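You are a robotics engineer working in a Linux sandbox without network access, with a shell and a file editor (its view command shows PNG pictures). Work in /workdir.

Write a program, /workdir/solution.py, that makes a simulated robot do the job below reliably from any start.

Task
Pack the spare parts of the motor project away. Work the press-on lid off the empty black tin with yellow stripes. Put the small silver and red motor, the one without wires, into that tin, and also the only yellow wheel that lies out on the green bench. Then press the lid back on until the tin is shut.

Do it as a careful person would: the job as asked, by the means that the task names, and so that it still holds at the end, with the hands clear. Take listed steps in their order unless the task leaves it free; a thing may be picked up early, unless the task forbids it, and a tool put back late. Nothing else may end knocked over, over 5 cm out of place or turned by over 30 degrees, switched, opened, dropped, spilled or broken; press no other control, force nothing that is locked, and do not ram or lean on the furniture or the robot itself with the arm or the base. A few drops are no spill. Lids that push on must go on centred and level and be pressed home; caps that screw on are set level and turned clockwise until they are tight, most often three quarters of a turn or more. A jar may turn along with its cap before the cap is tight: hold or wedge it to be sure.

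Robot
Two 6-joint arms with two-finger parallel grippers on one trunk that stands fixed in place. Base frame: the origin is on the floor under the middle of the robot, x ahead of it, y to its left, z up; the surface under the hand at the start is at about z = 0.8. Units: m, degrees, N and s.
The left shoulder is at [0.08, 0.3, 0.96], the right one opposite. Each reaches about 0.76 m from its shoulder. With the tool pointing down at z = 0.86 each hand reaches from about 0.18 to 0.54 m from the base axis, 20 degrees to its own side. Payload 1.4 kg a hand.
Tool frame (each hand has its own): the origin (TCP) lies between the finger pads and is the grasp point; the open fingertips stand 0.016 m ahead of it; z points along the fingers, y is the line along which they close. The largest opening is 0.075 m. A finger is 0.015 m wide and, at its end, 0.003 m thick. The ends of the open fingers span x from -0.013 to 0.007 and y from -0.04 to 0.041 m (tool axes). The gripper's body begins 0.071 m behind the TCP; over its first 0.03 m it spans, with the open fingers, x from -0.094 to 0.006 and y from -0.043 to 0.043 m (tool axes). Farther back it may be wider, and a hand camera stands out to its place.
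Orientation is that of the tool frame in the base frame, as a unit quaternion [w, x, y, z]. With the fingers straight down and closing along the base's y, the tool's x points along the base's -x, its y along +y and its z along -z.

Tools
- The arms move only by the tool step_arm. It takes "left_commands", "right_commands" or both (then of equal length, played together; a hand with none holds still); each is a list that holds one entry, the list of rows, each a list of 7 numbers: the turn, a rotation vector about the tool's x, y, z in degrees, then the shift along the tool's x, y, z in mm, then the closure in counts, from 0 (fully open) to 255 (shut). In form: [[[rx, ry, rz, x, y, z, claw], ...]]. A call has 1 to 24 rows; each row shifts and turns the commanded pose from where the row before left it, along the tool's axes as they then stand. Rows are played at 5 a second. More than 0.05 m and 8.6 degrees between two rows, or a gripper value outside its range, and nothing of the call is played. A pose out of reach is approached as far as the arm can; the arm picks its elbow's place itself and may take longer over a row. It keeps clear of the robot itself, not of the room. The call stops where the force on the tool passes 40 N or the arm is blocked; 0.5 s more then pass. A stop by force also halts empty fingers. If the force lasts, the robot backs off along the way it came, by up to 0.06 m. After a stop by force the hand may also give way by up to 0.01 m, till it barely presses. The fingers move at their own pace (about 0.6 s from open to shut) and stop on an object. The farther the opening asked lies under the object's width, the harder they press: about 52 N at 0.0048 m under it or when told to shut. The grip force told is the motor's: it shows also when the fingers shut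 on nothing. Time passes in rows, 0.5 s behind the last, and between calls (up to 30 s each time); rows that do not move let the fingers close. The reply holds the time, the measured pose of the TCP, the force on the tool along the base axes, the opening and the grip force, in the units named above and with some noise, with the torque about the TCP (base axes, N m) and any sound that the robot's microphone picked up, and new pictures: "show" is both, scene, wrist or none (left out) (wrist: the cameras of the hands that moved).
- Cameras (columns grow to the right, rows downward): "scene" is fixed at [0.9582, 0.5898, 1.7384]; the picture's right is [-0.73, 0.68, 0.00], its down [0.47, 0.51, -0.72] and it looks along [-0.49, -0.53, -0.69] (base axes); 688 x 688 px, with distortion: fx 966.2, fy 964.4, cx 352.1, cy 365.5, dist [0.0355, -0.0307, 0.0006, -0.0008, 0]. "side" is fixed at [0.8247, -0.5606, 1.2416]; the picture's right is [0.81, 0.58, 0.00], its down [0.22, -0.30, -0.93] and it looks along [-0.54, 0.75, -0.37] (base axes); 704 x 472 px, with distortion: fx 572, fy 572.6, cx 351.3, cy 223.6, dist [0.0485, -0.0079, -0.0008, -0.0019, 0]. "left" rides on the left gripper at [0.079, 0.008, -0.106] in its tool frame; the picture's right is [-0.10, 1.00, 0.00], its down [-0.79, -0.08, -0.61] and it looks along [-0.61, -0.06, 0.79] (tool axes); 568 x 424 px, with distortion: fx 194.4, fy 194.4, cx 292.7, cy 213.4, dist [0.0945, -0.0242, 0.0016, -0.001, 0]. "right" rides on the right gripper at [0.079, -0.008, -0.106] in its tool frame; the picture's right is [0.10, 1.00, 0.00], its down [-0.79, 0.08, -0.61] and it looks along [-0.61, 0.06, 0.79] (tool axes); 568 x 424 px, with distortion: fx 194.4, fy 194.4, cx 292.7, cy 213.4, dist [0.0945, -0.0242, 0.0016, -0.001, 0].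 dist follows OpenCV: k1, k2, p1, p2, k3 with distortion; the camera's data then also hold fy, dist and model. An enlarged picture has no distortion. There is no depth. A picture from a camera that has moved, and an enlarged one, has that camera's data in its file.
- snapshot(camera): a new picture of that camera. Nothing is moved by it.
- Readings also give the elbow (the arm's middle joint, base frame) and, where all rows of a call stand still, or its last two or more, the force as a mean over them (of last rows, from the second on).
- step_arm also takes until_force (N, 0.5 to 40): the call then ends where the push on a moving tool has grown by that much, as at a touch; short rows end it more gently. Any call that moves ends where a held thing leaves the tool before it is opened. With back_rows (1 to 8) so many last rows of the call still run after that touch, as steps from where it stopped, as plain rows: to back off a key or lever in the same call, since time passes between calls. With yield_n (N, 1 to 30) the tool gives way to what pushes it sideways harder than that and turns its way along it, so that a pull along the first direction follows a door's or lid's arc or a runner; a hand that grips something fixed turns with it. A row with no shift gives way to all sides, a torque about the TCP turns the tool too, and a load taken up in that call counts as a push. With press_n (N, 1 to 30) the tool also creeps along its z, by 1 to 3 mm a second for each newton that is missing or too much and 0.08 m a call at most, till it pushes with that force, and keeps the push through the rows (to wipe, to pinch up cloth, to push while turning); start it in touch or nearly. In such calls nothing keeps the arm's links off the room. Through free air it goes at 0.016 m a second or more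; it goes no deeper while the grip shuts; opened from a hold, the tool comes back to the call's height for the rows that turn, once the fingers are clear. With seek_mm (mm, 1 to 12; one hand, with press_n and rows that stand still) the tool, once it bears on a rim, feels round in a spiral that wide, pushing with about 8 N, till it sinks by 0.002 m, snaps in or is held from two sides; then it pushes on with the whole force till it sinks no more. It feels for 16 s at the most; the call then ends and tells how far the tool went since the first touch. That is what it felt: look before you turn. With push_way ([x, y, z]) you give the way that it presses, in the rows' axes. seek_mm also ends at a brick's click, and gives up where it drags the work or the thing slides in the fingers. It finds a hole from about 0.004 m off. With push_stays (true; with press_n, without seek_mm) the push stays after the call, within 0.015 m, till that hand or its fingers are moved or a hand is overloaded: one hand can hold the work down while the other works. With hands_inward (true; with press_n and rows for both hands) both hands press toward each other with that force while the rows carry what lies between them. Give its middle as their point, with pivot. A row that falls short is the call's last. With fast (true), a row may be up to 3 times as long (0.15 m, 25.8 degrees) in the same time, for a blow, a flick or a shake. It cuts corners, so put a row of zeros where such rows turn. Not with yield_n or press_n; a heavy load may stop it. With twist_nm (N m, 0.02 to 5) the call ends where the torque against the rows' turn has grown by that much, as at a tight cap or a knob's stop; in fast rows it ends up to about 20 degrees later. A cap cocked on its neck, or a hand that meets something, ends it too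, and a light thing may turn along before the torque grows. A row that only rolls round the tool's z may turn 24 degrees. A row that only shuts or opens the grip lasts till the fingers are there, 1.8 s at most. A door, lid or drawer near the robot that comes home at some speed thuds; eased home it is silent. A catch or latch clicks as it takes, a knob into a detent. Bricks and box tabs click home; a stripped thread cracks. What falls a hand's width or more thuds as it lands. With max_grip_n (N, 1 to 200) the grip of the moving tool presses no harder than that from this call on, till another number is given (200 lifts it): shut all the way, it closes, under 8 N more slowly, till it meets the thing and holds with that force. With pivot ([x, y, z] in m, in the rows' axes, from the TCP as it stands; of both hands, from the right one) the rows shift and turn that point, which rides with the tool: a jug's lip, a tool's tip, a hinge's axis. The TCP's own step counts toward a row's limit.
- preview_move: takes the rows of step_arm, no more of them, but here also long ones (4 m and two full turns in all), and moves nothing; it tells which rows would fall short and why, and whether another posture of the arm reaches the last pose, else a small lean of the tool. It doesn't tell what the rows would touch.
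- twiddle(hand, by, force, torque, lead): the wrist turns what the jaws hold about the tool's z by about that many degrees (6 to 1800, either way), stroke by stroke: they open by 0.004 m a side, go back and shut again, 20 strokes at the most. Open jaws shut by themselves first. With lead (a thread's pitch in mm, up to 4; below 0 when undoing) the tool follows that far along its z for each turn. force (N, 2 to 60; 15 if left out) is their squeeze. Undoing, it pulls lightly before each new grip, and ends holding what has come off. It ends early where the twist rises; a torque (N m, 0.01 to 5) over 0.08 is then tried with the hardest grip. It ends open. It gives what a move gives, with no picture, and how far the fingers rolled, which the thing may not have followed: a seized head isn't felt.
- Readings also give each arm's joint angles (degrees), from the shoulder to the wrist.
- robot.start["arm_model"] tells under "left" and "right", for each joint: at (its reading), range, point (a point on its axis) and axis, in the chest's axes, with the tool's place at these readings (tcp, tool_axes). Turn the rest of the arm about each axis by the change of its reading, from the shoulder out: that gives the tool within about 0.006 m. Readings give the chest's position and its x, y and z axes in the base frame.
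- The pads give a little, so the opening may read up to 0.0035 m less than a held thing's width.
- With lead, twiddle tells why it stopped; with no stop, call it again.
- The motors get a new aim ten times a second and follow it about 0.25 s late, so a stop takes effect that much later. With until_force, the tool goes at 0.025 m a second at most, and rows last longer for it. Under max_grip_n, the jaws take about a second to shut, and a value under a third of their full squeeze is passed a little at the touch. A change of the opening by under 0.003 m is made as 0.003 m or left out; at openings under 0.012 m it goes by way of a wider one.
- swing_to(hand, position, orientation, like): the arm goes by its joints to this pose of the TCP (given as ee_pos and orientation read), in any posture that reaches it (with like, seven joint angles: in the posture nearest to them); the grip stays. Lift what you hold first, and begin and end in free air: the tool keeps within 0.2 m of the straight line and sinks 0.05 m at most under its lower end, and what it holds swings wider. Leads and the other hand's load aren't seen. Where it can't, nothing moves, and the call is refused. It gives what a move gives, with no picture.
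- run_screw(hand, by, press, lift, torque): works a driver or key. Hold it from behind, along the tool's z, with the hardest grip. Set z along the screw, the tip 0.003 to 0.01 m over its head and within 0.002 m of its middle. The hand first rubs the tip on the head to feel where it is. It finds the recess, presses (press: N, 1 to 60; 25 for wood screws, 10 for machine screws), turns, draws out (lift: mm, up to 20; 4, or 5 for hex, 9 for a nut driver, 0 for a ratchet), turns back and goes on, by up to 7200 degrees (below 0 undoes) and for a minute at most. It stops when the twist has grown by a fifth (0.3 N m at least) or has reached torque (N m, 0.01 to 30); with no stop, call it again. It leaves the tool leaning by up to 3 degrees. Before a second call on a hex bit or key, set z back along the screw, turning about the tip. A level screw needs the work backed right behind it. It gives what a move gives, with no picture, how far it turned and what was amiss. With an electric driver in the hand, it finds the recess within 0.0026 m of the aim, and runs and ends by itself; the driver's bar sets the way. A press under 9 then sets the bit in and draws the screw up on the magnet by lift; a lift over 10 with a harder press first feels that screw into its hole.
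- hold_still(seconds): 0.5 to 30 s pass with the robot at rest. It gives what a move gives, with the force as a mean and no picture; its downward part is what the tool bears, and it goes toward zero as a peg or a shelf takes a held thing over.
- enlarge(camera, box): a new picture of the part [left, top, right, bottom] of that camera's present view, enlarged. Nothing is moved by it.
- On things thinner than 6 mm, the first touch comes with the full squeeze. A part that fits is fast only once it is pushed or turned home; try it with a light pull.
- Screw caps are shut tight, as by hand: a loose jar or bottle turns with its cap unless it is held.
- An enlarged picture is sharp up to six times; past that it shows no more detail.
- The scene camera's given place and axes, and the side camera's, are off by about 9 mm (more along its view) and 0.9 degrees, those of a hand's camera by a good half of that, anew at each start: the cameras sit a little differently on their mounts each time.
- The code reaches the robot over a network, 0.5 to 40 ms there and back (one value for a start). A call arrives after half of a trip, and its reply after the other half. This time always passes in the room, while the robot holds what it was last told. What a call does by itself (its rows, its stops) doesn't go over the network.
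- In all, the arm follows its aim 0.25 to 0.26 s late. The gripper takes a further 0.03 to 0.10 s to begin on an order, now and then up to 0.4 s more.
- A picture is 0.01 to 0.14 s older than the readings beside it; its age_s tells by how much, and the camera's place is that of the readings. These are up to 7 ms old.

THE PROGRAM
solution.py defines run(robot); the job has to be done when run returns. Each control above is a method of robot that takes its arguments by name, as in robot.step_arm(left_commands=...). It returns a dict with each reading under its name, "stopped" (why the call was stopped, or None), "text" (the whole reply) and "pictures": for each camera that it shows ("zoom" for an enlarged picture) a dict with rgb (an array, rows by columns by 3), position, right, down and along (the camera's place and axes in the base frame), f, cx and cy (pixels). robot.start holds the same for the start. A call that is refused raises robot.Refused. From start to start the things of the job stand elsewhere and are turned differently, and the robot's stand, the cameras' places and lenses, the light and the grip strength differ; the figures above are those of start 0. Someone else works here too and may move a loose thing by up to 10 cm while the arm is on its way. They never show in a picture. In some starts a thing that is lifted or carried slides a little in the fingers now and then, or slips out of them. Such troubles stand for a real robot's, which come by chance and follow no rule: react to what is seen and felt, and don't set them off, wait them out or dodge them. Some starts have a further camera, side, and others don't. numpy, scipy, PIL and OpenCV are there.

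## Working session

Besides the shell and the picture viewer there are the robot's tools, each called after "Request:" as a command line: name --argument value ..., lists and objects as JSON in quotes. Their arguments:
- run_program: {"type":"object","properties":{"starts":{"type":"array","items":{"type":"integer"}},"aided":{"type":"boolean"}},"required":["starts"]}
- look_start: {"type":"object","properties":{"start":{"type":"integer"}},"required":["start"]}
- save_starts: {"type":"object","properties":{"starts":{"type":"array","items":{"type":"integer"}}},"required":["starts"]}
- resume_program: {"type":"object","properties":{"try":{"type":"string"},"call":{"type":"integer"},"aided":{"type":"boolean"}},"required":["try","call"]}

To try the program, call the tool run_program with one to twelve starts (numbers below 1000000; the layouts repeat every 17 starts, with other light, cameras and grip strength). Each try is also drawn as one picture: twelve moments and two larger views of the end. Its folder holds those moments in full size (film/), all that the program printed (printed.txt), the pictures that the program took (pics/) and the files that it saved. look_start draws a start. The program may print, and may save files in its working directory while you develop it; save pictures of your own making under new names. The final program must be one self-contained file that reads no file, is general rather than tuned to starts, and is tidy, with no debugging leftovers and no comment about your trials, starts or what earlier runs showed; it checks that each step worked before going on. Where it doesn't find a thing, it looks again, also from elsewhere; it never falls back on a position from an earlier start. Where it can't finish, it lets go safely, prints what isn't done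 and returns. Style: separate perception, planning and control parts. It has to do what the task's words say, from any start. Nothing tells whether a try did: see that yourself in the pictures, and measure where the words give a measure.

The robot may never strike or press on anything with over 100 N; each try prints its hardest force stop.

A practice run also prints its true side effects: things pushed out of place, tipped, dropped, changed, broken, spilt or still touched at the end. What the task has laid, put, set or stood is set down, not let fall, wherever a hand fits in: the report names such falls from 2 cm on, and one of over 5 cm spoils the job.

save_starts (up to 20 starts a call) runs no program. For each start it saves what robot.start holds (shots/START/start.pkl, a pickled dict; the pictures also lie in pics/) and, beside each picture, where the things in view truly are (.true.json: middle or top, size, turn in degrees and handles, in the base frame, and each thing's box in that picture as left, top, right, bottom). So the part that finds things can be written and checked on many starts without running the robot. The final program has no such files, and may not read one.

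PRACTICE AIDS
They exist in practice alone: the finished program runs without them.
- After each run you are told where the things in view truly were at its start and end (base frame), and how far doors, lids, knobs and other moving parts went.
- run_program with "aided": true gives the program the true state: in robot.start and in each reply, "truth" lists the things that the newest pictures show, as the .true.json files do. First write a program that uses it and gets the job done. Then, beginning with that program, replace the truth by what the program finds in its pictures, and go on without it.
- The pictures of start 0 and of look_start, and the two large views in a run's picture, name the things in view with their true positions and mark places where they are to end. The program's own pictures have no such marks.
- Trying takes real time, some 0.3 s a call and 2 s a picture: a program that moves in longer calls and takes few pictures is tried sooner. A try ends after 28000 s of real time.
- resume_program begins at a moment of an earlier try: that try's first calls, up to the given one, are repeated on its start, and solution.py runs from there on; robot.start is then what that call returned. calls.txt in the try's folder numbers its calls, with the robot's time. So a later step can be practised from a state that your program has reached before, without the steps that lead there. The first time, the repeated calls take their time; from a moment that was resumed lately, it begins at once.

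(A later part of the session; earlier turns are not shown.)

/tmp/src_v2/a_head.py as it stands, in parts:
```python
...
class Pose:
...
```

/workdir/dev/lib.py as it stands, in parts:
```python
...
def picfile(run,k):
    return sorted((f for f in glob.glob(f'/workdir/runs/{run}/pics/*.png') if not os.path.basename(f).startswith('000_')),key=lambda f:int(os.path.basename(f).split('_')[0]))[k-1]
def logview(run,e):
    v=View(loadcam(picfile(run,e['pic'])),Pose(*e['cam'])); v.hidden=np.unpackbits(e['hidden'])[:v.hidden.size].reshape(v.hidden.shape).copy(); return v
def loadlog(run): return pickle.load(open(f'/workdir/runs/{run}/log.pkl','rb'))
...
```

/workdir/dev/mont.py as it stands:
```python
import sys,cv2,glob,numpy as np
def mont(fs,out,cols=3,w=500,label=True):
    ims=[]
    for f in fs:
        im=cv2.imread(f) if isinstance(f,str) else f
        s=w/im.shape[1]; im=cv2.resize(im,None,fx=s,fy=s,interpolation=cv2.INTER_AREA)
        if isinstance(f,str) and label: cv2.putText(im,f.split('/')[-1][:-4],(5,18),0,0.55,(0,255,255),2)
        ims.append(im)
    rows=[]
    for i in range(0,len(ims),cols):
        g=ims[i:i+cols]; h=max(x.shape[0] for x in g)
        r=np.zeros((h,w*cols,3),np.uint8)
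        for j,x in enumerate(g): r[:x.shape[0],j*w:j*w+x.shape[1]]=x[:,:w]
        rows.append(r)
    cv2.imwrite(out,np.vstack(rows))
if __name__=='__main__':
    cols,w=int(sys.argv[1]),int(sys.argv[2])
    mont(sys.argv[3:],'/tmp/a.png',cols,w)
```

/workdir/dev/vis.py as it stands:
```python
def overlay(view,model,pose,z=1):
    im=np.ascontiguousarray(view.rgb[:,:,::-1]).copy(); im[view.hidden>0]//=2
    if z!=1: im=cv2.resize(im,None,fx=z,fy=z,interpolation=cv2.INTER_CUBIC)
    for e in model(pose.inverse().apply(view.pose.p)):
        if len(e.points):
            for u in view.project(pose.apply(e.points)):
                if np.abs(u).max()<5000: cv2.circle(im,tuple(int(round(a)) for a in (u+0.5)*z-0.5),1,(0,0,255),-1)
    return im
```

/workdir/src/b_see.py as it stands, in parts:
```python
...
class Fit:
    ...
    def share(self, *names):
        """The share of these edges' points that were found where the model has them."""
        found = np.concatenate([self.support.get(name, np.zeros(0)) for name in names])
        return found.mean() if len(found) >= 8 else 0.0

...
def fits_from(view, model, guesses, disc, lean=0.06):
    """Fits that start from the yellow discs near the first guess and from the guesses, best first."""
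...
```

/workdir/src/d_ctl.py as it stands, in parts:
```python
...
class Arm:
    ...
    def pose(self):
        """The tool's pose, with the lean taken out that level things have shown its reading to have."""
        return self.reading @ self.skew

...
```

Request:
run_program --starts '[8,10,11,12,15,16]'

```text
start 8: the program ran to its end; ended at 323 s after 587 calls; force stops 0; side effects: tin wax was pushed out of place; tin wax/cap is still touched; picture: runs/036_start8/film.png
truly, at the start (base frame, m): empty wax polish tin middle [0.443, 0.076, 0.835], turned -42.0 degrees; spare motor middle [0.465, -0.052, 0.808], turned -90.0 degrees; push-on toy wheel middle [0.343, 0.195, 0.803], turned -132.0 degrees; wood offcut middle [0.58, -0.34, 0.805], turned -75.0 degrees; lid middle [0.443, 0.076, 0.873], turned -42.0 degrees; white motor lead end middle [0.602, -0.179, 0.801], turned 26.0 degrees; sawn pine block middle [0.65, -0.285, 0.81], turned 5.0 degrees; white motor lead middle [0.614, -0.152, 0.809]; blue motor lead end middle [0.642, -0.187, 0.801], turned 174.0 degrees; lolly stick middle [0.553, 0.525, 0.801], turned -92.0 degrees; blue motor lead middle [0.633, -0.156, 0.809]; wired motor middle [0.625, -0.123, 0.808], turned 90.0 degrees; toy phone bottle middle [0.618, 0.097, 0.81], turned 87.0 degrees; hot glue stick middle [0.629, 0.481, 0.803], turned -171.0 degrees; hot glue stick middle [0.646, 0.465, 0.803], turned 177.0 degrees; lolly stick middle [0.575, 0.54, 0.801], turned -87.0 degrees
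truly, at the end (base frame, m): empty wax polish tin middle [0.398, 0.281, 0.858], turned -12.0 degrees; spare motor middle [0.465, -0.052, 0.808], turned -90.0 degrees; push-on toy wheel middle [0.343, 0.195, 0.803], turned -132.0 degrees; lid middle [0.401, 0.282, 0.896], turned -14.0 degrees; wood offcut middle [0.58, -0.34, 0.805], turned -75.0 degrees; toy phone bottle middle [0.618, 0.097, 0.81], turned 87.0 degrees; lolly stick middle [0.553, 0.525, 0.801], turned -92.0 degrees; hot glue stick middle [0.629, 0.481, 0.803], turned -171.0 degrees; hot glue stick middle [0.646, 0.465, 0.803], turned 177.0 degrees; lolly stick middle [0.575, 0.54, 0.801], turned -87.0 degrees; stalked bottle cap middle [0.621, 0.036, 0.81], turned 89.0 degrees; hot glue stick middle [0.667, 0.47, 0.803], turned 4.0 degrees; sanding block middle [0.61, -0.53, 0.815], turned -10.0 degrees; ringed propeller middle [0.619, 0.017, 0.816], turned -90.0 degrees; pinwheel pin middle [0.619, 0.017, 0.816], turned to 0.0 degrees (shut 0.0, open 360.0); sawn pine block middle [0.65, -0.285, 0.81], turned 5.0 degrees
truly, parts that move: wired motor shaft turns from 0 (shut) to 360 (open) degrees: 0 at the start, 0 to 0 on the way, 0 at the end; red push-in terminal turns from 0 (shut) to 90 (open) degrees: 0 at the start, 0 to 0 on the way, 0 at the end; black push-in terminal turns from 0 (shut) to 90 (open) degrees: 0 at the start, 0 to 0 on the way, 0 at the end; red spare motor shaft turns from 0 (shut) to 360 (open) degrees: 0 at the start, 0 to 0 on the way, 0 at the end; pinwheel pin turns from 0 (shut) to 360 (open) degrees: 0 at the start, 0 to 0 on the way, 0 at the end; glue gun trigger slides from 0 (shut) to 12 (open) mm: -0 at the start, -0 to -0 on the way, -0 at the end
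lt 20.067100924257783
[503]   spots 137 86 tilt 20.067100924257783
Setback: no bare place was found for the lid
[512]   spots 193 129 tilt 20.067100924257783
[518]   spots 184 104 tilt 20.067100924257783
[524]   spots 169 96 tilt 20.067100924257783
[530]   spots 160 94 tilt 20.067100924257783
[536]   spots 151 89 tilt 20.067100924257783
[542]   spots 142 92 tilt 20.067100924257783
Setback: no bare place was found for the lid
[551]   spots 193 109 tilt 20.067100924257783
[557]   spots 178 94 tilt 20.067100924257783
[563]   spots 167 95 tilt 20.067100924257783
[569]   spots 162 85 tilt 20.067100924257783
[575]   spots 152 86 tilt 20.067100924257783
[581]   spots 141 88 tilt 20.067100924257783
Setback: no bare place was found for the lid
Not done: taking the lid off, putting the motor in, putting the wheel in, pressing the lid on
calls 587 t 323.0 looks 10 place: n 3 iters 0.6 unsettled 0
.............................................................................................................................................................................................................................................................................................................................................................................................................................................................................................................................................................................................................................................................................................................................................................................................................................................................................................................................................................................................................................................................................................................................................................................................................................................................................................................................................................................................................................................................................................................................................................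...................................................................................................

start 10: the program ran to its end; ended at 188 s after 233 calls; force stops 0; side effects: none; picture: runs/036_start10/film.png
truly, at the start (base frame, m): empty wax polish tin middle [0.45, 0.126, 0.835], turned -172.0 degrees; spare motor middle [0.515, -0.102, 0.808], turned -90.0 degrees; push-on toy wheel middle [0.531, 0.239, 0.803], turned -97.0 degrees; lid middle [0.45, 0.126, 0.873], turned -172.0 degrees; lolly stick middle [0.603, 0.475, 0.801], turned -92.0 degrees; white motor lead middle [0.664, -0.202, 0.809]; lolly stick middle [0.625, 0.49, 0.801], turned -87.0 degrees; sawn pine block middle [0.7, -0.335, 0.81], turned 5.0 degrees; wired motor middle [0.675, -0.173, 0.808], turned 90.0 degrees; hot glue stick middle [0.679, 0.431, 0.803], turned -171.0 degrees; hot glue stick middle [0.696, 0.415, 0.803], turned 177.0 degrees; hot glue stick middle [0.717, 0.42, 0.803], turned 4.0 degrees; red push-in terminal middle [0.757, -0.259, 0.809], turned to 0.0 degrees (shut 0.0, open 90.0); black push-in terminal middle [0.757, -0.241, 0.809], turned to 0.0 degrees (shut 0.0, open 90.0); toy phone bottle middle [0.668, 0.047, 0.81], turned 87.0 degrees; battery box switch middle [0.776, -0.25, 0.83], slid to -0.0 (shut 0.0, open 0.008)
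truly, at the end (base frame, m): empty wax polish tin middle [0.451, 0.126, 0.835], turned -170.0 degrees; spare motor middle [0.365, 0.03, 0.808], turned -129.0 degrees; push-on toy wheel middle [0.531, 0.239, 0.803], turned -97.0 degrees; lid middle [0.388, 0.279, 0.802], turned -150.0 degrees; lolly stick middle [0.603, 0.475, 0.801], turned -92.0 degrees; wood offcut middle [0.63, -0.39, 0.805], turned -75.0 degrees; wood offcut middle [0.615, -0.48, 0.805], turned -35.0 degrees; lolly stick middle [0.625, 0.49, 0.801], turned -87.0 degrees; red spare motor shaft middle [0.354, 0.016, 0.807], turned to -0.0 degrees (shut 0.0, open 360.0); hot glue stick middle [0.679, 0.431, 0.803], turned -171.0 degrees; sawn pine block middle [0.7, -0.335, 0.81], turned 5.0 degrees; hot glue stick middle [0.696, 0.415, 0.803], turned 177.0 degrees; sanding block middle [0.66, -0.58, 0.815], turned -10.0 degrees; wired motor middle [0.675, -0.173, 0.808], turned 90.0 degrees; hot glue stick middle [0.717, 0.42, 0.803], turned 4.0 degrees; wood offcut middle [0.725, -0.47, 0.804], turned 5.0 degrees
truly, parts that move: red push-in terminal turns from 0 (shut) to 90 (open) degrees: 0 at the start, 0 to 0 on the way, 0 at the end; black push-in terminal turns from 0 (shut) to 90 (open) degrees: 0 at the start, 0 to 0 on the way, 0 at the end; battery box switch slides from 0 (shut) to 8 (open) mm: -0 at the start, -0 to -0 on the way, -0 at the end; red spare motor shaft turns from 0 (shut) to 360 (open) degrees: 0 at the start, 0 to 0 on the way, -0 at the end; pinwheel pin turns from 0 (shut) to 360 (open) degrees: 0 at the start, 0 to 0 on the way, 0 at the end
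80 None None None
[198]     see tin #81 None None None
Setback: the tin is not where it was
[203]     see tin #83 [453.2 119.2 819.2] lean 0.6 rim 78 band 100 foot 96 flank 84 mouth 79
[203] engage tin right 50 38 36 [453.19 119.22 800.  ]
[205]     see tin #84 None None None
[207]     see tin #86 [445.3 134.9 817.8] lean 0.1 rim 83 band 94 foot 90 flank 100 mouth 54
[209]     see tin #87 None None None
[211]     see tin #89 None None None
[212]     see tin #90 None None None
[213]     see tin #91 None None None
Setback: the tin is not where it was
[219]   spots 277 95 tilt 29.904718497291213
[228]     touch z [ 2.6  0.2 -3.3 -3.6 -4.1] xy [-0.  3.] [-0.7  3.3] eased [ 0.5  3.6 -2.5]
[231]     see motor #96 [358.7  42.5 812.7] lean 0.0 cap 72 outline 77
Not done: putting the motor in, putting the wheel in, pressing the lid on
calls 233 t 187.7 looks 64 place: n 16 iters 0.7 unsettled 0
.............................................................................................................................................................................................................................................................................................................................................................................................................................................................................................................................................................................................................................................................................................................................................................................................................................................................................................................................................................................................................................................................................................................................................................................................................................................................................................................................................................................................................................................................................................................................................................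...................................................................................................

start 11: the program ran to its end; ended at 247 s after 259 calls; force stops 0; side effects: none; picture: runs/036_start11/film.png
truly, at the start (base frame, m): empty wax polish tin middle [0.436, -0.019, 0.835], turned -145.0 degrees; spare motor middle [0.465, -0.102, 0.808], turned -90.0 degrees; push-on toy wheel middle [0.421, 0.158, 0.803], turned -127.0 degrees; wood offcut middle [0.58, -0.39, 0.805], turned -75.0 degrees; lolly stick middle [0.553, 0.475, 0.801], turned -92.0 degrees; white motor lead middle [0.614, -0.202, 0.809]; wood offcut middle [0.565, -0.48, 0.805], turned -35.0 degrees; sawn pine block middle [0.65, -0.335, 0.81], turned 5.0 degrees; blue motor lead middle [0.633, -0.206, 0.809]; lolly stick middle [0.575, 0.49, 0.801], turned -87.0 degrees; wired motor middle [0.625, -0.173, 0.808], turned 90.0 degrees; hot glue stick middle [0.629, 0.431, 0.803], turned -171.0 degrees; hot glue stick middle [0.646, 0.415, 0.803], turned 177.0 degrees; lid middle [0.436, -0.019, 0.873], turned -145.0 degrees; hot glue stick middle [0.667, 0.42, 0.803], turned 4.0 degrees; red push-in terminal middle [0.707, -0.259, 0.809], turned to 0.0 degrees (shut 0.0, open 90.0)
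truly, at the end (base frame, m): empty wax polish tin middle [0.439, -0.017, 0.835], turned -145.0 degrees; lolly stick middle [0.553, 0.475, 0.801], turned -92.0 degrees; wood offcut middle [0.58, -0.39, 0.805], turned -75.0 degrees; wood offcut middle [0.565, -0.48, 0.805], turned -35.0 degrees; lolly stick middle [0.575, 0.49, 0.801], turned -87.0 degrees; hot glue stick middle [0.629, 0.431, 0.803], turned -171.0 degrees; sawn pine block middle [0.65, -0.335, 0.81], turned 5.0 degrees; hot glue stick middle [0.646, 0.415, 0.803], turned 177.0 degrees; hot glue stick middle [0.667, 0.42, 0.803], turned 4.0 degrees; lid middle [0.439, -0.017, 0.873], turned -151.0 degrees; sanding block middle [0.61, -0.58, 0.815], turned -10.0 degrees; wired motor middle [0.625, -0.173, 0.808], turned 90.0 degrees; wood offcut middle [0.675, -0.47, 0.804], turned 5.0 degrees; plywood base board middle [0.61, 0.65, 0.804], turned -86.0 degrees
truly, parts that move: red push-in terminal turns from 0 (shut) to 90 (open) degrees: 0 at the start, 0 to 0 on the way, 0 at the end; black push-in terminal turns from 0 (shut) to 90 (open) degrees: 0 at the start, 0 to 0 on the way, 0 at the end; battery box switch slides from 0 (shut) to 8 (open) mm: -0 at the start, -0 to -0 on the way, -0 at the end; red spare motor shaft turns from 0 (shut) to 360 (open) degrees: 0 at the start, -0.2 to 0 on the way, -0.2 at the end; pinwheel pin turns from 0 (shut) to 360 (open) degrees: 0 at the start, 0 to 0 on the way, 0 at the end; wired motor shaft turns from 0 (shut) to 360 (open) degrees: 0 at the start, 0 to 0 on the way, 0 at the end
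6 885.8] lean 0.2 loose_dot 100 loose_top 98 loose_foot 19
[233]   lid in hand [ 3.37 -0.42 16.18] 0.2 20
[236]     see tin #85 [436.3 -18.1 803. ] lean 0.1 rim 92 band 100 foot 95 flank 75 dot 100
[236]   seat offset [0.47 0.34 5.67]
[238]     see tin #86 [436.1 -18.1 803.2] lean 0.1 rim 94 band 100 foot 95 flank 73 dot 100
[238]   seat offset [0.06 0.07 3.61]
[241]     see tin #87 [436.8 -19.2 804.7] lean 0.2 rim 54 band 100 foot 95 flank 71 lid 100 dot 100
[241]   lid offset [ 0.61  0.56 -0.04]
[251]   press 5 [-0.67  1.21 73.32]
[252]   press 12 [-1.07  0.54 71.81]
[253]     heard snap
[253]   press 18 [-1.97  0.04 69.66]
[257]     see tin #88 [436.  -19.1 803.5] lean 0.2 rim 95 band 100 foot 95 flank 73 dot 100
[257]   lid offset [ 0.79  0.6  -1.14]
[257] DONE pressing the lid on
The parts are packed and the tin is shut.
calls 259 t 247.3 looks 66 place: n 27 iters 0.7 unsettled 0
.............................................................................................................................................................................................................................................................................................................................................................................................................................................................................................................................................................................................................................................................................................................................................................................................................................................................................................................................................................................................................................................................................................................................................................................................................................................................................................................................................................................................................................................................................................................................................................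...................................................................................................

start 12: the program ran to its end; ended at 211 s after 227 calls; force stops 0; side effects: none; picture: runs/036_start12/film.png
truly, at the start (base frame, m): empty wax polish tin middle [0.377, 0.163, 0.835], turned 0.0 degrees; spare motor middle [0.415, -0.052, 0.808], turned -90.0 degrees; push-on toy wheel middle [0.281, 0.179, 0.803], turned 69.0 degrees; lid middle [0.377, 0.163, 0.873], turned 0.0 degrees; wood offcut middle [0.53, -0.34, 0.805], turned -75.0 degrees; sawn pine block middle [0.6, -0.285, 0.81], turned 5.0 degrees; lolly stick middle [0.503, 0.525, 0.801], turned -92.0 degrees; wired motor middle [0.575, -0.123, 0.808], turned 90.0 degrees; hot glue stick middle [0.579, 0.481, 0.803], turned -171.0 degrees; hot glue stick middle [0.596, 0.465, 0.803], turned 177.0 degrees; toy phone bottle middle [0.568, 0.097, 0.81], turned 87.0 degrees; lolly stick middle [0.525, 0.54, 0.801], turned -87.0 degrees; red push-in terminal middle [0.657, -0.209, 0.809], turned to 0.0 degrees (shut 0.0, open 90.0); hot glue stick middle [0.617, 0.47, 0.803], turned 4.0 degrees; sanding block middle [0.56, -0.53, 0.815], turned -10.0 degrees; black push-in terminal middle [0.657, -0.191, 0.809], turned to 0.0 degrees (shut 0.0, open 90.0)
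truly, at the end (base frame, m): empty wax polish tin middle [0.378, 0.161, 0.835], turned 0.0 degrees; lid middle [0.378, 0.161, 0.873], turned -6.0 degrees; wood offcut middle [0.515, -0.43, 0.805], turned -35.0 degrees; wood offcut middle [0.53, -0.34, 0.805], turned -75.0 degrees; lolly stick middle [0.503, 0.525, 0.801], turned -92.0 degrees; lolly stick middle [0.525, 0.54, 0.801], turned -87.0 degrees; hot glue stick middle [0.579, 0.481, 0.803], turned -171.0 degrees; sanding block middle [0.56, -0.53, 0.815], turned -10.0 degrees; sawn pine block middle [0.6, -0.285, 0.81], turned 5.0 degrees; hot glue stick middle [0.596, 0.465, 0.803], turned 177.0 degrees; wood offcut middle [0.625, -0.42, 0.804], turned 5.0 degrees; hot glue stick middle [0.617, 0.47, 0.803], turned 4.0 degrees; white motor lead middle [0.564, -0.152, 0.809]; blue motor lead middle [0.583, -0.156, 0.809]; wired motor middle [0.575, -0.123, 0.808], turned 90.0 degrees; toy phone bottle middle [0.568, 0.097, 0.81], turned 87.0 degrees
truly, parts that move: red push-in terminal turns from 0 (shut) to 90 (open) degrees: 0 at the start, 0 to 0 on the way, 0 at the end; black push-in terminal turns from 0 (shut) to 90 (open) degrees: 0 at the start, 0 to 0 on the way, 0 at the end; battery box switch slides from 0 (shut) to 8 (open) mm: -0 at the start, -0 to -0 on the way, -0 at the end; red spare motor shaft turns from 0 (shut) to 360 (open) degrees: 0 at the start, 0 to 0 on the way, -0 at the end; pinwheel pin turns from 0 (shut) to 360 (open) degrees: 0 at the start, 0 to 0 on the way, 0 at the end
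85.5] lean 1.8 loose_dot 67 loose_top 56 loose_foot 92
[195]   lid in hand [ 3.6  -0.87 16.74] 1.8 24
[204]     see tin #74 [376.1 159.2 803.1] lean 0.1 rim 95 band 100 foot 86 flank 46 dot 100
[204]   seat offset [-1.44  1.28  4.84]
[210]     see tin #75 [376.  159.7 803.2] lean 0.1 rim 95 band 97 foot 86 flank 33 dot 100
[210]   seat offset [-0.14  0.12  2.39]
[213]     see tin #76 [375.7 159.6 804.1] lean 0.0 rim 94 band 100 foot 86 flank 35 dot 100
[213]   lid offset [-0.25  0.12  1.34]
[219]   press 5 [ 0.54 -0.17 74.54]
[220]   press 12 [-0.5   0.04 73.23]
[221]     heard snap
[221]   press 18 [-1.41  0.26 71.49]
[225]     see tin #77 [376.5 160.5 803.4] lean 0.2 rim 92 band 100 foot 81 flank 39 lid 55 dot 100
[225]   lid offset [ 0.46 -0.25 -0.59]
[225] DONE pressing the lid on
The parts are packed and the tin is shut.
calls 227 t 211.3 looks 58 place: n 26 iters 0.7 unsettled 0
.............................................................................................................................................................................................................................................................................................................................................................................................................................................................................................................................................................................................................................................................................................................................................................................................................................................................................................................................................................................................................................................................................................................................................................................................................................................................................................................................................................................................................................................................................................................................................................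...................................................................................................

start 15: the program ran to its end; ended at 254 s after 273 calls; force stops 0; side effects: none; picture: runs/036_start15/film.png
truly, at the start (base frame, m): empty wax polish tin middle [0.471, 0.061, 0.835], turned 35.0 degrees; spare motor middle [0.415, -0.102, 0.808], turned -90.0 degrees; push-on toy wheel middle [0.43, 0.313, 0.803], turned -123.0 degrees; wood offcut middle [0.53, -0.39, 0.805], turned -75.0 degrees; sawn pine block middle [0.6, -0.335, 0.81], turned 5.0 degrees; lolly stick middle [0.503, 0.475, 0.801], turned -92.0 degrees; wood offcut middle [0.515, -0.48, 0.805], turned -35.0 degrees; wired motor middle [0.575, -0.173, 0.808], turned 90.0 degrees; hot glue stick middle [0.579, 0.431, 0.803], turned -171.0 degrees; lolly stick middle [0.525, 0.49, 0.801], turned -87.0 degrees; hot glue stick middle [0.596, 0.415, 0.803], turned 177.0 degrees; lid middle [0.471, 0.061, 0.873], turned 35.0 degrees; hot glue stick middle [0.617, 0.42, 0.803], turned 4.0 degrees; red push-in terminal middle [0.657, -0.259, 0.809], turned to 0.0 degrees (shut 0.0, open 90.0); black push-in terminal middle [0.657, -0.241, 0.809], turned to 0.0 degrees (shut 0.0, open 90.0); wood offcut middle [0.625, -0.47, 0.804], turned 5.0 degrees
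truly, at the end (base frame, m): empty wax polish tin middle [0.472, 0.058, 0.835], turned 35.0 degrees; wood offcut middle [0.53, -0.39, 0.805], turned -75.0 degrees; lolly stick middle [0.503, 0.475, 0.801], turned -92.0 degrees; wood offcut middle [0.515, -0.48, 0.805], turned -35.0 degrees; lolly stick middle [0.525, 0.49, 0.801], turned -87.0 degrees; hot glue stick middle [0.579, 0.431, 0.803], turned -171.0 degrees; sawn pine block middle [0.6, -0.335, 0.81], turned 5.0 degrees; hot glue stick middle [0.596, 0.415, 0.803], turned 177.0 degrees; hot glue stick middle [0.617, 0.42, 0.803], turned 4.0 degrees; sanding block middle [0.56, -0.58, 0.815], turned -10.0 degrees; wood offcut middle [0.625, -0.47, 0.804], turned 5.0 degrees; wired motor middle [0.575, -0.173, 0.808], turned 90.0 degrees; lid middle [0.472, 0.058, 0.873], turned 31.0 degrees; plywood base board middle [0.56, 0.65, 0.804], turned -86.0 degrees; hot glue stick middle [0.7, 0.431, 0.82], turned 0.0 degrees; battery box middle [0.689, -0.25, 0.813], turned -90.0 degrees
truly, parts that move: red push-in terminal turns from 0 (shut) to 90 (open) degrees: 0 at the start, 0 to 0 on the way, 0 at the end; black push-in terminal turns from 0 (shut) to 90 (open) degrees: 0 at the start, 0 to 0 on the way, 0 at the end; red spare motor shaft turns from 0 (shut) to 360 (open) degrees: 0 at the start, 0 to 0 on the way, 0 at the end; pinwheel pin turns from 0 (shut) to 360 (open) degrees: 0 at the start, 0 to 0 on the way, 0 at the end; wired motor shaft turns from 0 (shut) to 360 (open) degrees: 0 at the start, 0 to 0 on the way, 0 at the end; glue gun trigger slides from 0 (shut) to 12 (open) mm: -0 at the start, -0 to -0 on the way, -0 at the end
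.3 loose_dot 73 loose_top 79 loose_foot 84
[235]   lid in hand [ 2.96 -0.73 15.35] 0.3 22
[244]     see tin #78 [472.3  58.8 802.5] lean 0.0 rim 84 band 100 foot 81 flank 100 dot 100
[244]   seat offset [-1.23  0.22  4.68]
[251]     see tin #79 [472.5  58.9 802.8] lean 0.0 rim 80 band 100 foot 79 flank 100 dot 100
[251]   seat offset [-0.16 -0.15  2.47]
[254]     see tin #80 [472.6  59.3 805.2] lean 0.4 rim 59 band 100 foot 74 flank 100 lid 35 dot 100
[254]   lid offset [ 0.17 -0.13  0.68]
[265]   press 5 [ 0.69 -0.38 72.88]
[266]   press 12 [-0.04 -0.11 71.55]
[267]     heard snap
[267]   press 18 [-1.36 -0.28 69.3 ]
[271]     see tin #81 [472.2  59.6 803.4] lean 0.4 rim 80 band 100 foot 79 flank 100 lid 21 dot 100
[271]   lid offset [ 0.25 -0.25 -0.5 ]
[271] DONE pressing the lid on
The parts are packed and the tin is shut.
calls 273 t 253.9 looks 62 place: n 26 iters 0.7 unsettled 2
.............................................................................................................................................................................................................................................................................................................................................................................................................................................................................................................................................................................................................................................................................................................................................................................................................................................................................................................................................................................................................................................................................................................................................................................................................................................................................................................................................................................................................................................................................................................................................................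...................................................................................................

start 16: the program ran to its end; ended at 233 s after 247 calls; force stops 0; side effects: none; picture: runs/036_start16/film.png
truly, at the start (base frame, m): empty wax polish tin middle [0.481, 0.085, 0.835], turned -42.0 degrees; spare motor middle [0.465, -0.102, 0.808], turned -90.0 degrees; push-on toy wheel middle [0.399, 0.147, 0.803], turned -174.0 degrees; red spare motor shaft middle [0.465, -0.121, 0.807], turned to 0.0 degrees (shut 0.0, open 360.0); wood offcut middle [0.58, -0.39, 0.805], turned -75.0 degrees; lid middle [0.481, 0.085, 0.873], turned -42.0 degrees; lolly stick middle [0.553, 0.475, 0.801], turned -92.0 degrees; white motor lead middle [0.614, -0.202, 0.809]; wood offcut middle [0.565, -0.48, 0.805], turned -35.0 degrees; blue motor lead middle [0.633, -0.206, 0.809]; sawn pine block middle [0.65, -0.335, 0.81], turned 5.0 degrees; wired motor middle [0.625, -0.173, 0.808], turned 90.0 degrees; lolly stick middle [0.575, 0.49, 0.801], turned -87.0 degrees; hot glue stick middle [0.629, 0.431, 0.803], turned -171.0 degrees; hot glue stick middle [0.646, 0.415, 0.803], turned 177.0 degrees; red push-in terminal middle [0.707, -0.259, 0.809], turned to 0.0 degrees (shut 0.0, open 90.0)
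truly, at the end (base frame, m): empty wax polish tin middle [0.481, 0.083, 0.835], turned -35.0 degrees; lolly stick middle [0.553, 0.475, 0.801], turned -92.0 degrees; wood offcut middle [0.58, -0.39, 0.805], turned -75.0 degrees; wood offcut middle [0.565, -0.48, 0.805], turned -35.0 degrees; lolly stick middle [0.575, 0.49, 0.801], turned -87.0 degrees; lid middle [0.481, 0.083, 0.873], turned -40.0 degrees; hot glue stick middle [0.629, 0.431, 0.803], turned -171.0 degrees; hot glue stick middle [0.646, 0.415, 0.803], turned 177.0 degrees; sawn pine block middle [0.65, -0.335, 0.81], turned 5.0 degrees; hot glue stick middle [0.667, 0.42, 0.803], turned 4.0 degrees; blue motor lead middle [0.633, -0.206, 0.809]; sanding block middle [0.61, -0.58, 0.815], turned -10.0 degrees; wired motor middle [0.625, -0.173, 0.808], turned 90.0 degrees; wood offcut middle [0.675, -0.47, 0.804], turned 5.0 degrees; red push-in terminal middle [0.707, -0.259, 0.809], turned to 0.0 degrees (shut 0.0, open 90.0); plywood base board middle [0.61, 0.65, 0.804], turned -86.0 degrees
truly, parts that move: red spare motor shaft turns from 0 (shut) to 360 (open) degrees: 0 at the start, 0 to 0 on the way, 0 at the end; red push-in terminal turns from 0 (shut) to 90 (open) degrees: 0 at the start, 0 to 0 on the way, 0 at the end; black push-in terminal turns from 0 (shut) to 90 (open) degrees: 0 at the start, 0 to 0 on the way, 0 at the end; battery box switch slides from 0 (shut) to 8 (open) mm: -0 at the start, -0 to -0 on the way, -0 at the end; pinwheel pin turns from 0 (shut) to 360 (open) degrees: 0 at the start, 0 to 0 on the way, 0 at the end; wired motor shaft turns from 0 (shut) to 360 (open) degrees: 0 at the start, 0 to 0 on the way, 0 at the end
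4.3] lean 0.2 loose_dot 70 loose_top 44 loose_foot 89
[216]   lid in hand [ 4.24 -0.63 17.48] 0.2 23
[224]     see tin #67 [478.6  82.9 802.4] lean 0.0 rim 94 band 100 foot 95 flank 73 dot 100
[224]   seat offset [0.15 1.95 4.69]
[231]     see tin #68 [478.7  83.1 802.1] lean 0.0 rim 92 band 100 foot 95 flank 71 dot 100
[231]   seat offset [-0.44  0.17  2.81]
[234]     see tin #69 [478.5  83.9 804.2] lean 0.5 rim 60 band 96 foot 93 flank 70 lid 42 dot 100
[234]   lid offset [0.16 0.01 0.84]
[239]   press 5 [-0.23 -1.42 73.83]
[240]   press 12 [-0.5  -0.92 72.21]
[241]     heard snap
[241]   press 18 [-1.56 -0.51 70.29]
[245]     see tin #70 [477.8  83.5 802.8] lean 0.6 rim 95 band 100 foot 95 flank 75 lid 59 dot 100
[245]   lid offset [ 0.34 -0.22 -0.46]
[245] DONE pressing the lid on
The parts are packed and the tin is shut.
calls 247 t 232.6 looks 53 place: n 28 iters 0.7 unsettled 1
.............................................................................................................................................................................................................................................................................................................................................................................................................................................................................................................................................................................................................................................................................................................................................................................................................................................................................................................................................................................................................................................................................................................................................................................................................................................................................................................................................................................................................................................................................................................................................................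...................................................................................................
```

```bash
cd /workdir; head -42 runs/036_start8/printed.txt | cut -c1-170; echo; grep -v "touch z" runs/036_start10/printed.txt | cut -c1-150 | sed -n 10,125p
```

```text
[3] calibrate left [ 0.8 -4.6 -1.7] [0.04 0.01 0.16]
[4] calibrate right [ 0.7 -0.5  1. ] [ 0.03  0.05 -0.69]
[10]     see tin #6 [430.9  69.8 813.2] lean 1.1 rim 100 band 100 foot 96 flank 50 dot 100
[12]     see motor #8 [444.6 -58.6 797.4] lean 0.0 cap 80 outline 89
[14]     see wheel #10 [320.5 188.5 798. ] lean 0.5 dish 100 tyre 100 tread 98
[14] DONE getting ready
[14] engage tin left -30 20 46 [430.91  69.77 800.  ]
[16]     see tin #11 [447.3  58.8 810.8] lean 5.2 rim 99 band 100 foot 81 flank 73 dot 100
[20]     see tin #12 [438.6  65.2 810.8] lean 0.2 rim 99 band 100 foot 88 flank 70 lid 90 dot 100
[20]   line_up tin h 92.4 err [1.  0.3 2.8] [-0.4 -0.1  0.2]
[24]     see tin #13 [438.5  66.2 809.9] lean 0.1 rim 99 band 100 foot 88 flank 76 lid 84 dot 100
[24]   line_up tin h 83.5 err [-0.   1.2 -1.2] [-0.1  0.4  0.2]
[33]     see tin #14 [439.1  66.8 809.6] lean 0.0 rim 97 band 100 foot 90 flank 71 lid 73 dot 100
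[33]   line_up tin h 71.7 err [ 0.4  0.6 -0.1] [0.  0.3 0.1]
[33]   pry h 70.4 latched True offset [ 0.1  -0.11 -0.16]
[34]     heard pop
[36]   pry w 68.9 push 68.9 full 68.6 False
[37]     heard snap
[38]     see tin #15 [428.9  70.9 813.9] lean 2.1 rim 98 band 100 foot 90 flank 71 dot 100
[40]     see tin #16 [425.3  74.  833.8] lean 0.8 rim 63 band 85 foot 64 flank 50 mouth 0
[41]     see lid #17 [425.   74.6 902.1] lean 4.9 loose_dot 100 loose_top 69 loose_foot 0
[41]   lid in hand [ 2.56  0.72 15.  ] 4.9 20
[44]   spots 136 108 tilt 20.067100924257783
[50]   spots 125 86 tilt 20.067100924257783
[56]   spots 117 62 tilt 20.067100924257783
[62]   spots 106 90 tilt 20.067100924257783
[68]   spots 97 78 tilt 20.067100924257783
[74]   spots 87 49 tilt 20.067100924257783
Setback: no bare place was found for the lid
[83]   spots 193 102 tilt 20.067100924257783
[89]   spots 178 97 tilt 20.067100924257783
[95]   spots 173 94 tilt 20.067100924257783
[101]   spots 165 91 tilt 20.067100924257783
[107]   spots 154 91 tilt 20.067100924257783
[113]   spots 147 90 tilt 20.067100924257783
Setback: no bare place was found for the lid
[122]   spots 193 123 tilt 20.067100924257783
[128]   spots 179 110 tilt 20.067100924257783
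[134]   spots 173 97 tilt 20.067100924257783
[140]   spots 161 86 tilt 20.067100924257783
[146]   spots 150 95 tilt 20.067100924257783
[152]   spots 140 85 tilt 20.067100924257783

[19]   line_up tin h 91.6 err [0.2 2.4 3.7] [-0.7 -0.4  0.2]
[22]     see tin #13 [446.2 121.7 810.1] lean 0.2 rim 95 band 100 foot 83 flank 83 lid 100 dot 100
[22]   line_up tin h 83.1 err [-0.3 -0.8 -0.9] [ 0.1  0.1 -0.1]
[34]     see tin #14 [446.6 120.6 809.5] lean 0.1 rim 94 band 100 foot 86 flank 88 lid 83 dot 100
[34]   line_up tin h 72.1 err [ 0.2 -0.6 -0.4] [ 0.  -0.  -0.1]
[34]   pry h 70.4 latched True offset [ 0.04 -0.01 -0.02]
[41]   pry w 68.9 push 68.9 full 68.3 tip 68.3 tip 68.3 tip 68.3 tip 68.3 True
[44]     see tin #15 [447.3 121.6 810.9] lean 0.1 rim 97 band 96 foot 81 flank 80 lid 92 dot 100
[49]     see tin #16 [446.  118.5 810. ] lean 0.6 rim 94 band 96 foot 86 flank 94 lid 86 dot 100
[49]   line_up tin h 72.3 err [-0.5 -2.1 -0.7] [-0.5  0.1  0. ]
[55]     see tin #17 [446.2 118.8 809.5] lean 0.2 rim 94 band 96 foot 86 flank 90 lid 86 dot 100
[55]   line_up tin h 72.4 err [-1.2  0.4 -0.8] [-0.2  0.3  0. ]
[55]   pry h 70.3 latched True offset [-0.3  -0.03  0.17]
[58]     heard pop
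[58]   pry w 70.0 push 70.3 full 68.6 False
[60]     see tin #18 None None None
[62]     see tin #19 [446.7 119.3 810.9] lean 0.1 rim 93 band 100 foot 95 flank 91 mouth 100
[63]     see lid #20 [447.6 118.4 912.3] lean 0.8 loose_dot 100 loose_top 68 loose_foot 59
[63]   lid in hand [-3.92  0.46 16.15] 0.8 19
[66]   spots 132 41 tilt 18.686547913331072
[81]     see lid #25 [385.9 278.8 810.9] lean 1.2 loose_dot 100 loose_top 98 loose_foot 68
[81] DONE taking the lid off
[81] engage motor right -10 30 128 [ 506.39 -107.73  800.  ]
[85]     see motor #26 [522.  -84.5 796.9] lean 0.0 cap 80 outline 84
[88]     see motor #27 [516.5 -90.1 802.6] lean 0.0 cap 74 outline 80
[88]   line_up motor h 43.2 err [-4.1  2.6  6.8] [-0.5 -0.2 -2. ]
[92]     see motor #28 [516.1 -90.5 804.9] lean 0.0 cap 48 outline 79
[92]   line_up motor h 20.7 err [-0.8  0.5  3.3] [-0.2 -0.5  0.7]
[101]   floor 2.8
[102]     see motor #29 [513.7 -94.9 805.9] lean 0.0 cap 26 outline 75
[102]   at bench motor [-9.   3.2]
[112]   floor -0.4
[113]     see motor #30 [514.9 -95.9 805.8] lean 0.0 cap 26 outline 74
[113]   at bench motor [-0.8  1. ]
[114]   gripped motor 0.0189
[115] engage tin right 50 38 37 [446.53 119.23 800.  ]
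[117]     see tin #31 [448.6 143.8 819.2] lean 4.6 rim 99 band 97 foot 93 flank 100 mouth 56
[120]     see tin #32 None None None
[122]     see tin #34 None None None
[123]     see tin #35 None None None
[124]     see tin #36 None None None
Setback: the tin is not where it was
[129]     see tin #38 [453.2 119.2 819.2] lean 0.6 rim 78 band 100 foot 96 flank 84 mouth 78
[129] engage tin right 50 38 36 [453.21 119.23 800.  ]
[132]     see tin #39 None None None
[134]     see tin #41 None None None
[135]     see tin #42 None None None
[136]     see tin #43 None None None
Setback: the tin is not where it was
[141]     see tin #45 [453.2 119.2 819.3] lean 0.6 rim 78 band 100 foot 96 flank 84 mouth 79
[141] engage tin right 50 38 36 [453.24 119.21 800.  ]
[144]     see tin #46 None None None
[146]     see tin #48 [445.  135.  817.5] lean 0.2 rim 78 band 94 foot 95 flank 100 mouth 60
[149]     see tin #49 None None None
[151]     see tin #51 None None None
[152]     see tin #52 None None None
[153]     see tin #53 None None None
Setback: the tin is not where it was
[158]     see tin #55 [453.2 119.2 819.2] lean 0.6 rim 77 band 100 foot 98 flank 82 mouth 78
[158] engage tin right 50 38 36 [453.19 119.23 800.  ]
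[161]     see tin #56 None None None
[163]     see tin #58 [445.4 134.7 817.9] lean 0.0 rim 81 band 94 foot 95 flank 100 mouth 64
[165]     see tin #59 None None None
[167]     see tin #61 None None None
[168]     see tin #62 None None None
[169]     see tin #63 None None None
Setback: the tin is not where it was
[174]     see tin #65 [453.2 119.2 819.2] lean 0.6 rim 78 band 100 foot 96 flank 84 mouth 78
[174] engage tin right 50 38 36 [453.19 119.23 800.  ]
[177]     see tin #66 [445.2 134.6 818. ] lean 0.1 rim 91 band 94 foot 93 flank 100 mouth 64
[179]     see tin #67 None None None
[181]     see tin #69 None None None
[182]     see tin #70 None None None
[183]     see tin #71 None None None
Setback: the tin is not where it was
[188]     see tin #73 [453.2 119.2 819.2] lean 0.6 rim 76 band 100 foot 96 flank 84 mouth 77
[188] engage tin right 50 38 36 [453.19 119.22 800.  ]
[190]     see tin #74 None None None
[192]     see tin #76 [445.1 134.6 817.8] lean 0.1 rim 82 band 94 foot 95 flank 100 mouth 67
[194]     see tin #77 None None None
[196]     see tin #79 None None None
[197]     see tin #80 None None None
[198]     see tin #81 None None None
Setback: the tin is not where it was
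[203]     see tin #83 [453.2 119.2 819.2] lean 0.6 rim 78 band 100 foot 96 flank 84 mouth 79
[203] engage tin right 50 38 36 [453.19 119.22 800.  ]
[205]     see tin #84 None None None
[207]     see tin #86 [445.3 134.9 817.8] lean 0.1 rim 83 band 94 foot 90 flank 100 mouth 54
[209]     see tin #87 None None None
[211]     see tin #89 None None None
[212]     see tin #90 None None None
[213]     see tin #91 None None None
Setback: the tin is not where it was
[219]   spots 277 95 tilt 29.904718497291213
[231]     see motor #96 [358.7  42.5 812.7] lean 0.0 cap 72 outline 77
Not done: putting the motor in, putting the wheel in, pressing the lid on
calls 233 t 187.7 looks 64 place: n 16 iters 0.7 unsettled 0
......................................................................................................................................................
```

```bash
cd /workdir/dev; python3 - <<'E'
from lib import *
ims=[cv2.imread(picfile('036_start8',k)) for k in (15,16,17)]+[cv2.imread(picfile('036_start10',k)) for k in (29,31,32,39,38)]
mont(ims,'/tmp/a.png',4,450)
for e in loadlog('036_start10'):
    if e['pic'] in (31,32,39,46,56):
        v=logview('036_start10',e)
        for f in fits_from(v,open_tin,[Pose(*e['guess'])],'mouth'): print(e['pic'],f.pose.p,f.pose.lean,{k:(len(f.support[k]),round(float(f.share(k)),2)) for k in f.support})
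E
```

```text
31 [0.449 0.144 0.819] 4.649058310294635 {'rim': (89, 0.99), 'band': (32, 0.97), 'foot': (44, 0.93), 'flank': (50, 1.0), 'mouth': (39, 0.56)}
31 [0.441 0.122 0.816] 1.2514880945255231 {'rim': (98, 0.09), 'band': (31, 0.0), 'foot': (38, 0.0), 'flank': (50, 0.32), 'mouth': (53, 0.09)}
32 [0.442 0.138 0.817] 0.25818670034728225 {'rim': (97, 0.92), 'band': (32, 0.94), 'foot': (33, 0.91), 'flank': (50, 0.64), 'mouth': (43, 0.35)}
32 [0.442 0.138 0.817] 0.25901546848163526 {'rim': (97, 0.92), 'band': (32, 0.94), 'foot': (33, 0.91), 'flank': (50, 0.64), 'mouth': (43, 0.35)}
39 [0.444 0.135 0.818] 0.2976552235923426 {'rim': (92, 0.89), 'band': (34, 0.94), 'foot': (44, 0.95), 'flank': (50, 1.0), 'mouth': (37, 0.46)}
39 [0.444 0.135 0.818] 0.2949784562303951 {'rim': (92, 0.89), 'band': (34, 0.94), 'foot': (44, 0.95), 'flank': (50, 1.0), 'mouth': (37, 0.46)}
46 [0.445 0.135 0.818] 0.15704470727119907 {'rim': (93, 0.9), 'band': (34, 0.91), 'foot': (44, 0.93), 'flank': (50, 1.0), 'mouth': (41, 0.46)}
46 [0.445 0.135 0.818] 0.15603682625353724 {'rim': (93, 0.9), 'band': (34, 0.91), 'foot': (44, 0.93), 'flank': (50, 1.0), 'mouth': (41, 0.46)}
56 [0.445 0.135 0.818] 0.1161696411805451 {'rim': (94, 0.91), 'band': (34, 0.91), 'foot': (44, 0.95), 'flank': (50, 1.0), 'mouth': (41, 0.37)}
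56 [0.445 0.135 0.818] 0.11514060208372857 {'rim': (94, 0.91), 'band': (34, 0.91), 'foot': (44, 0.95), 'flank': (50, 1.0), 'mouth': (41, 0.37)}
```

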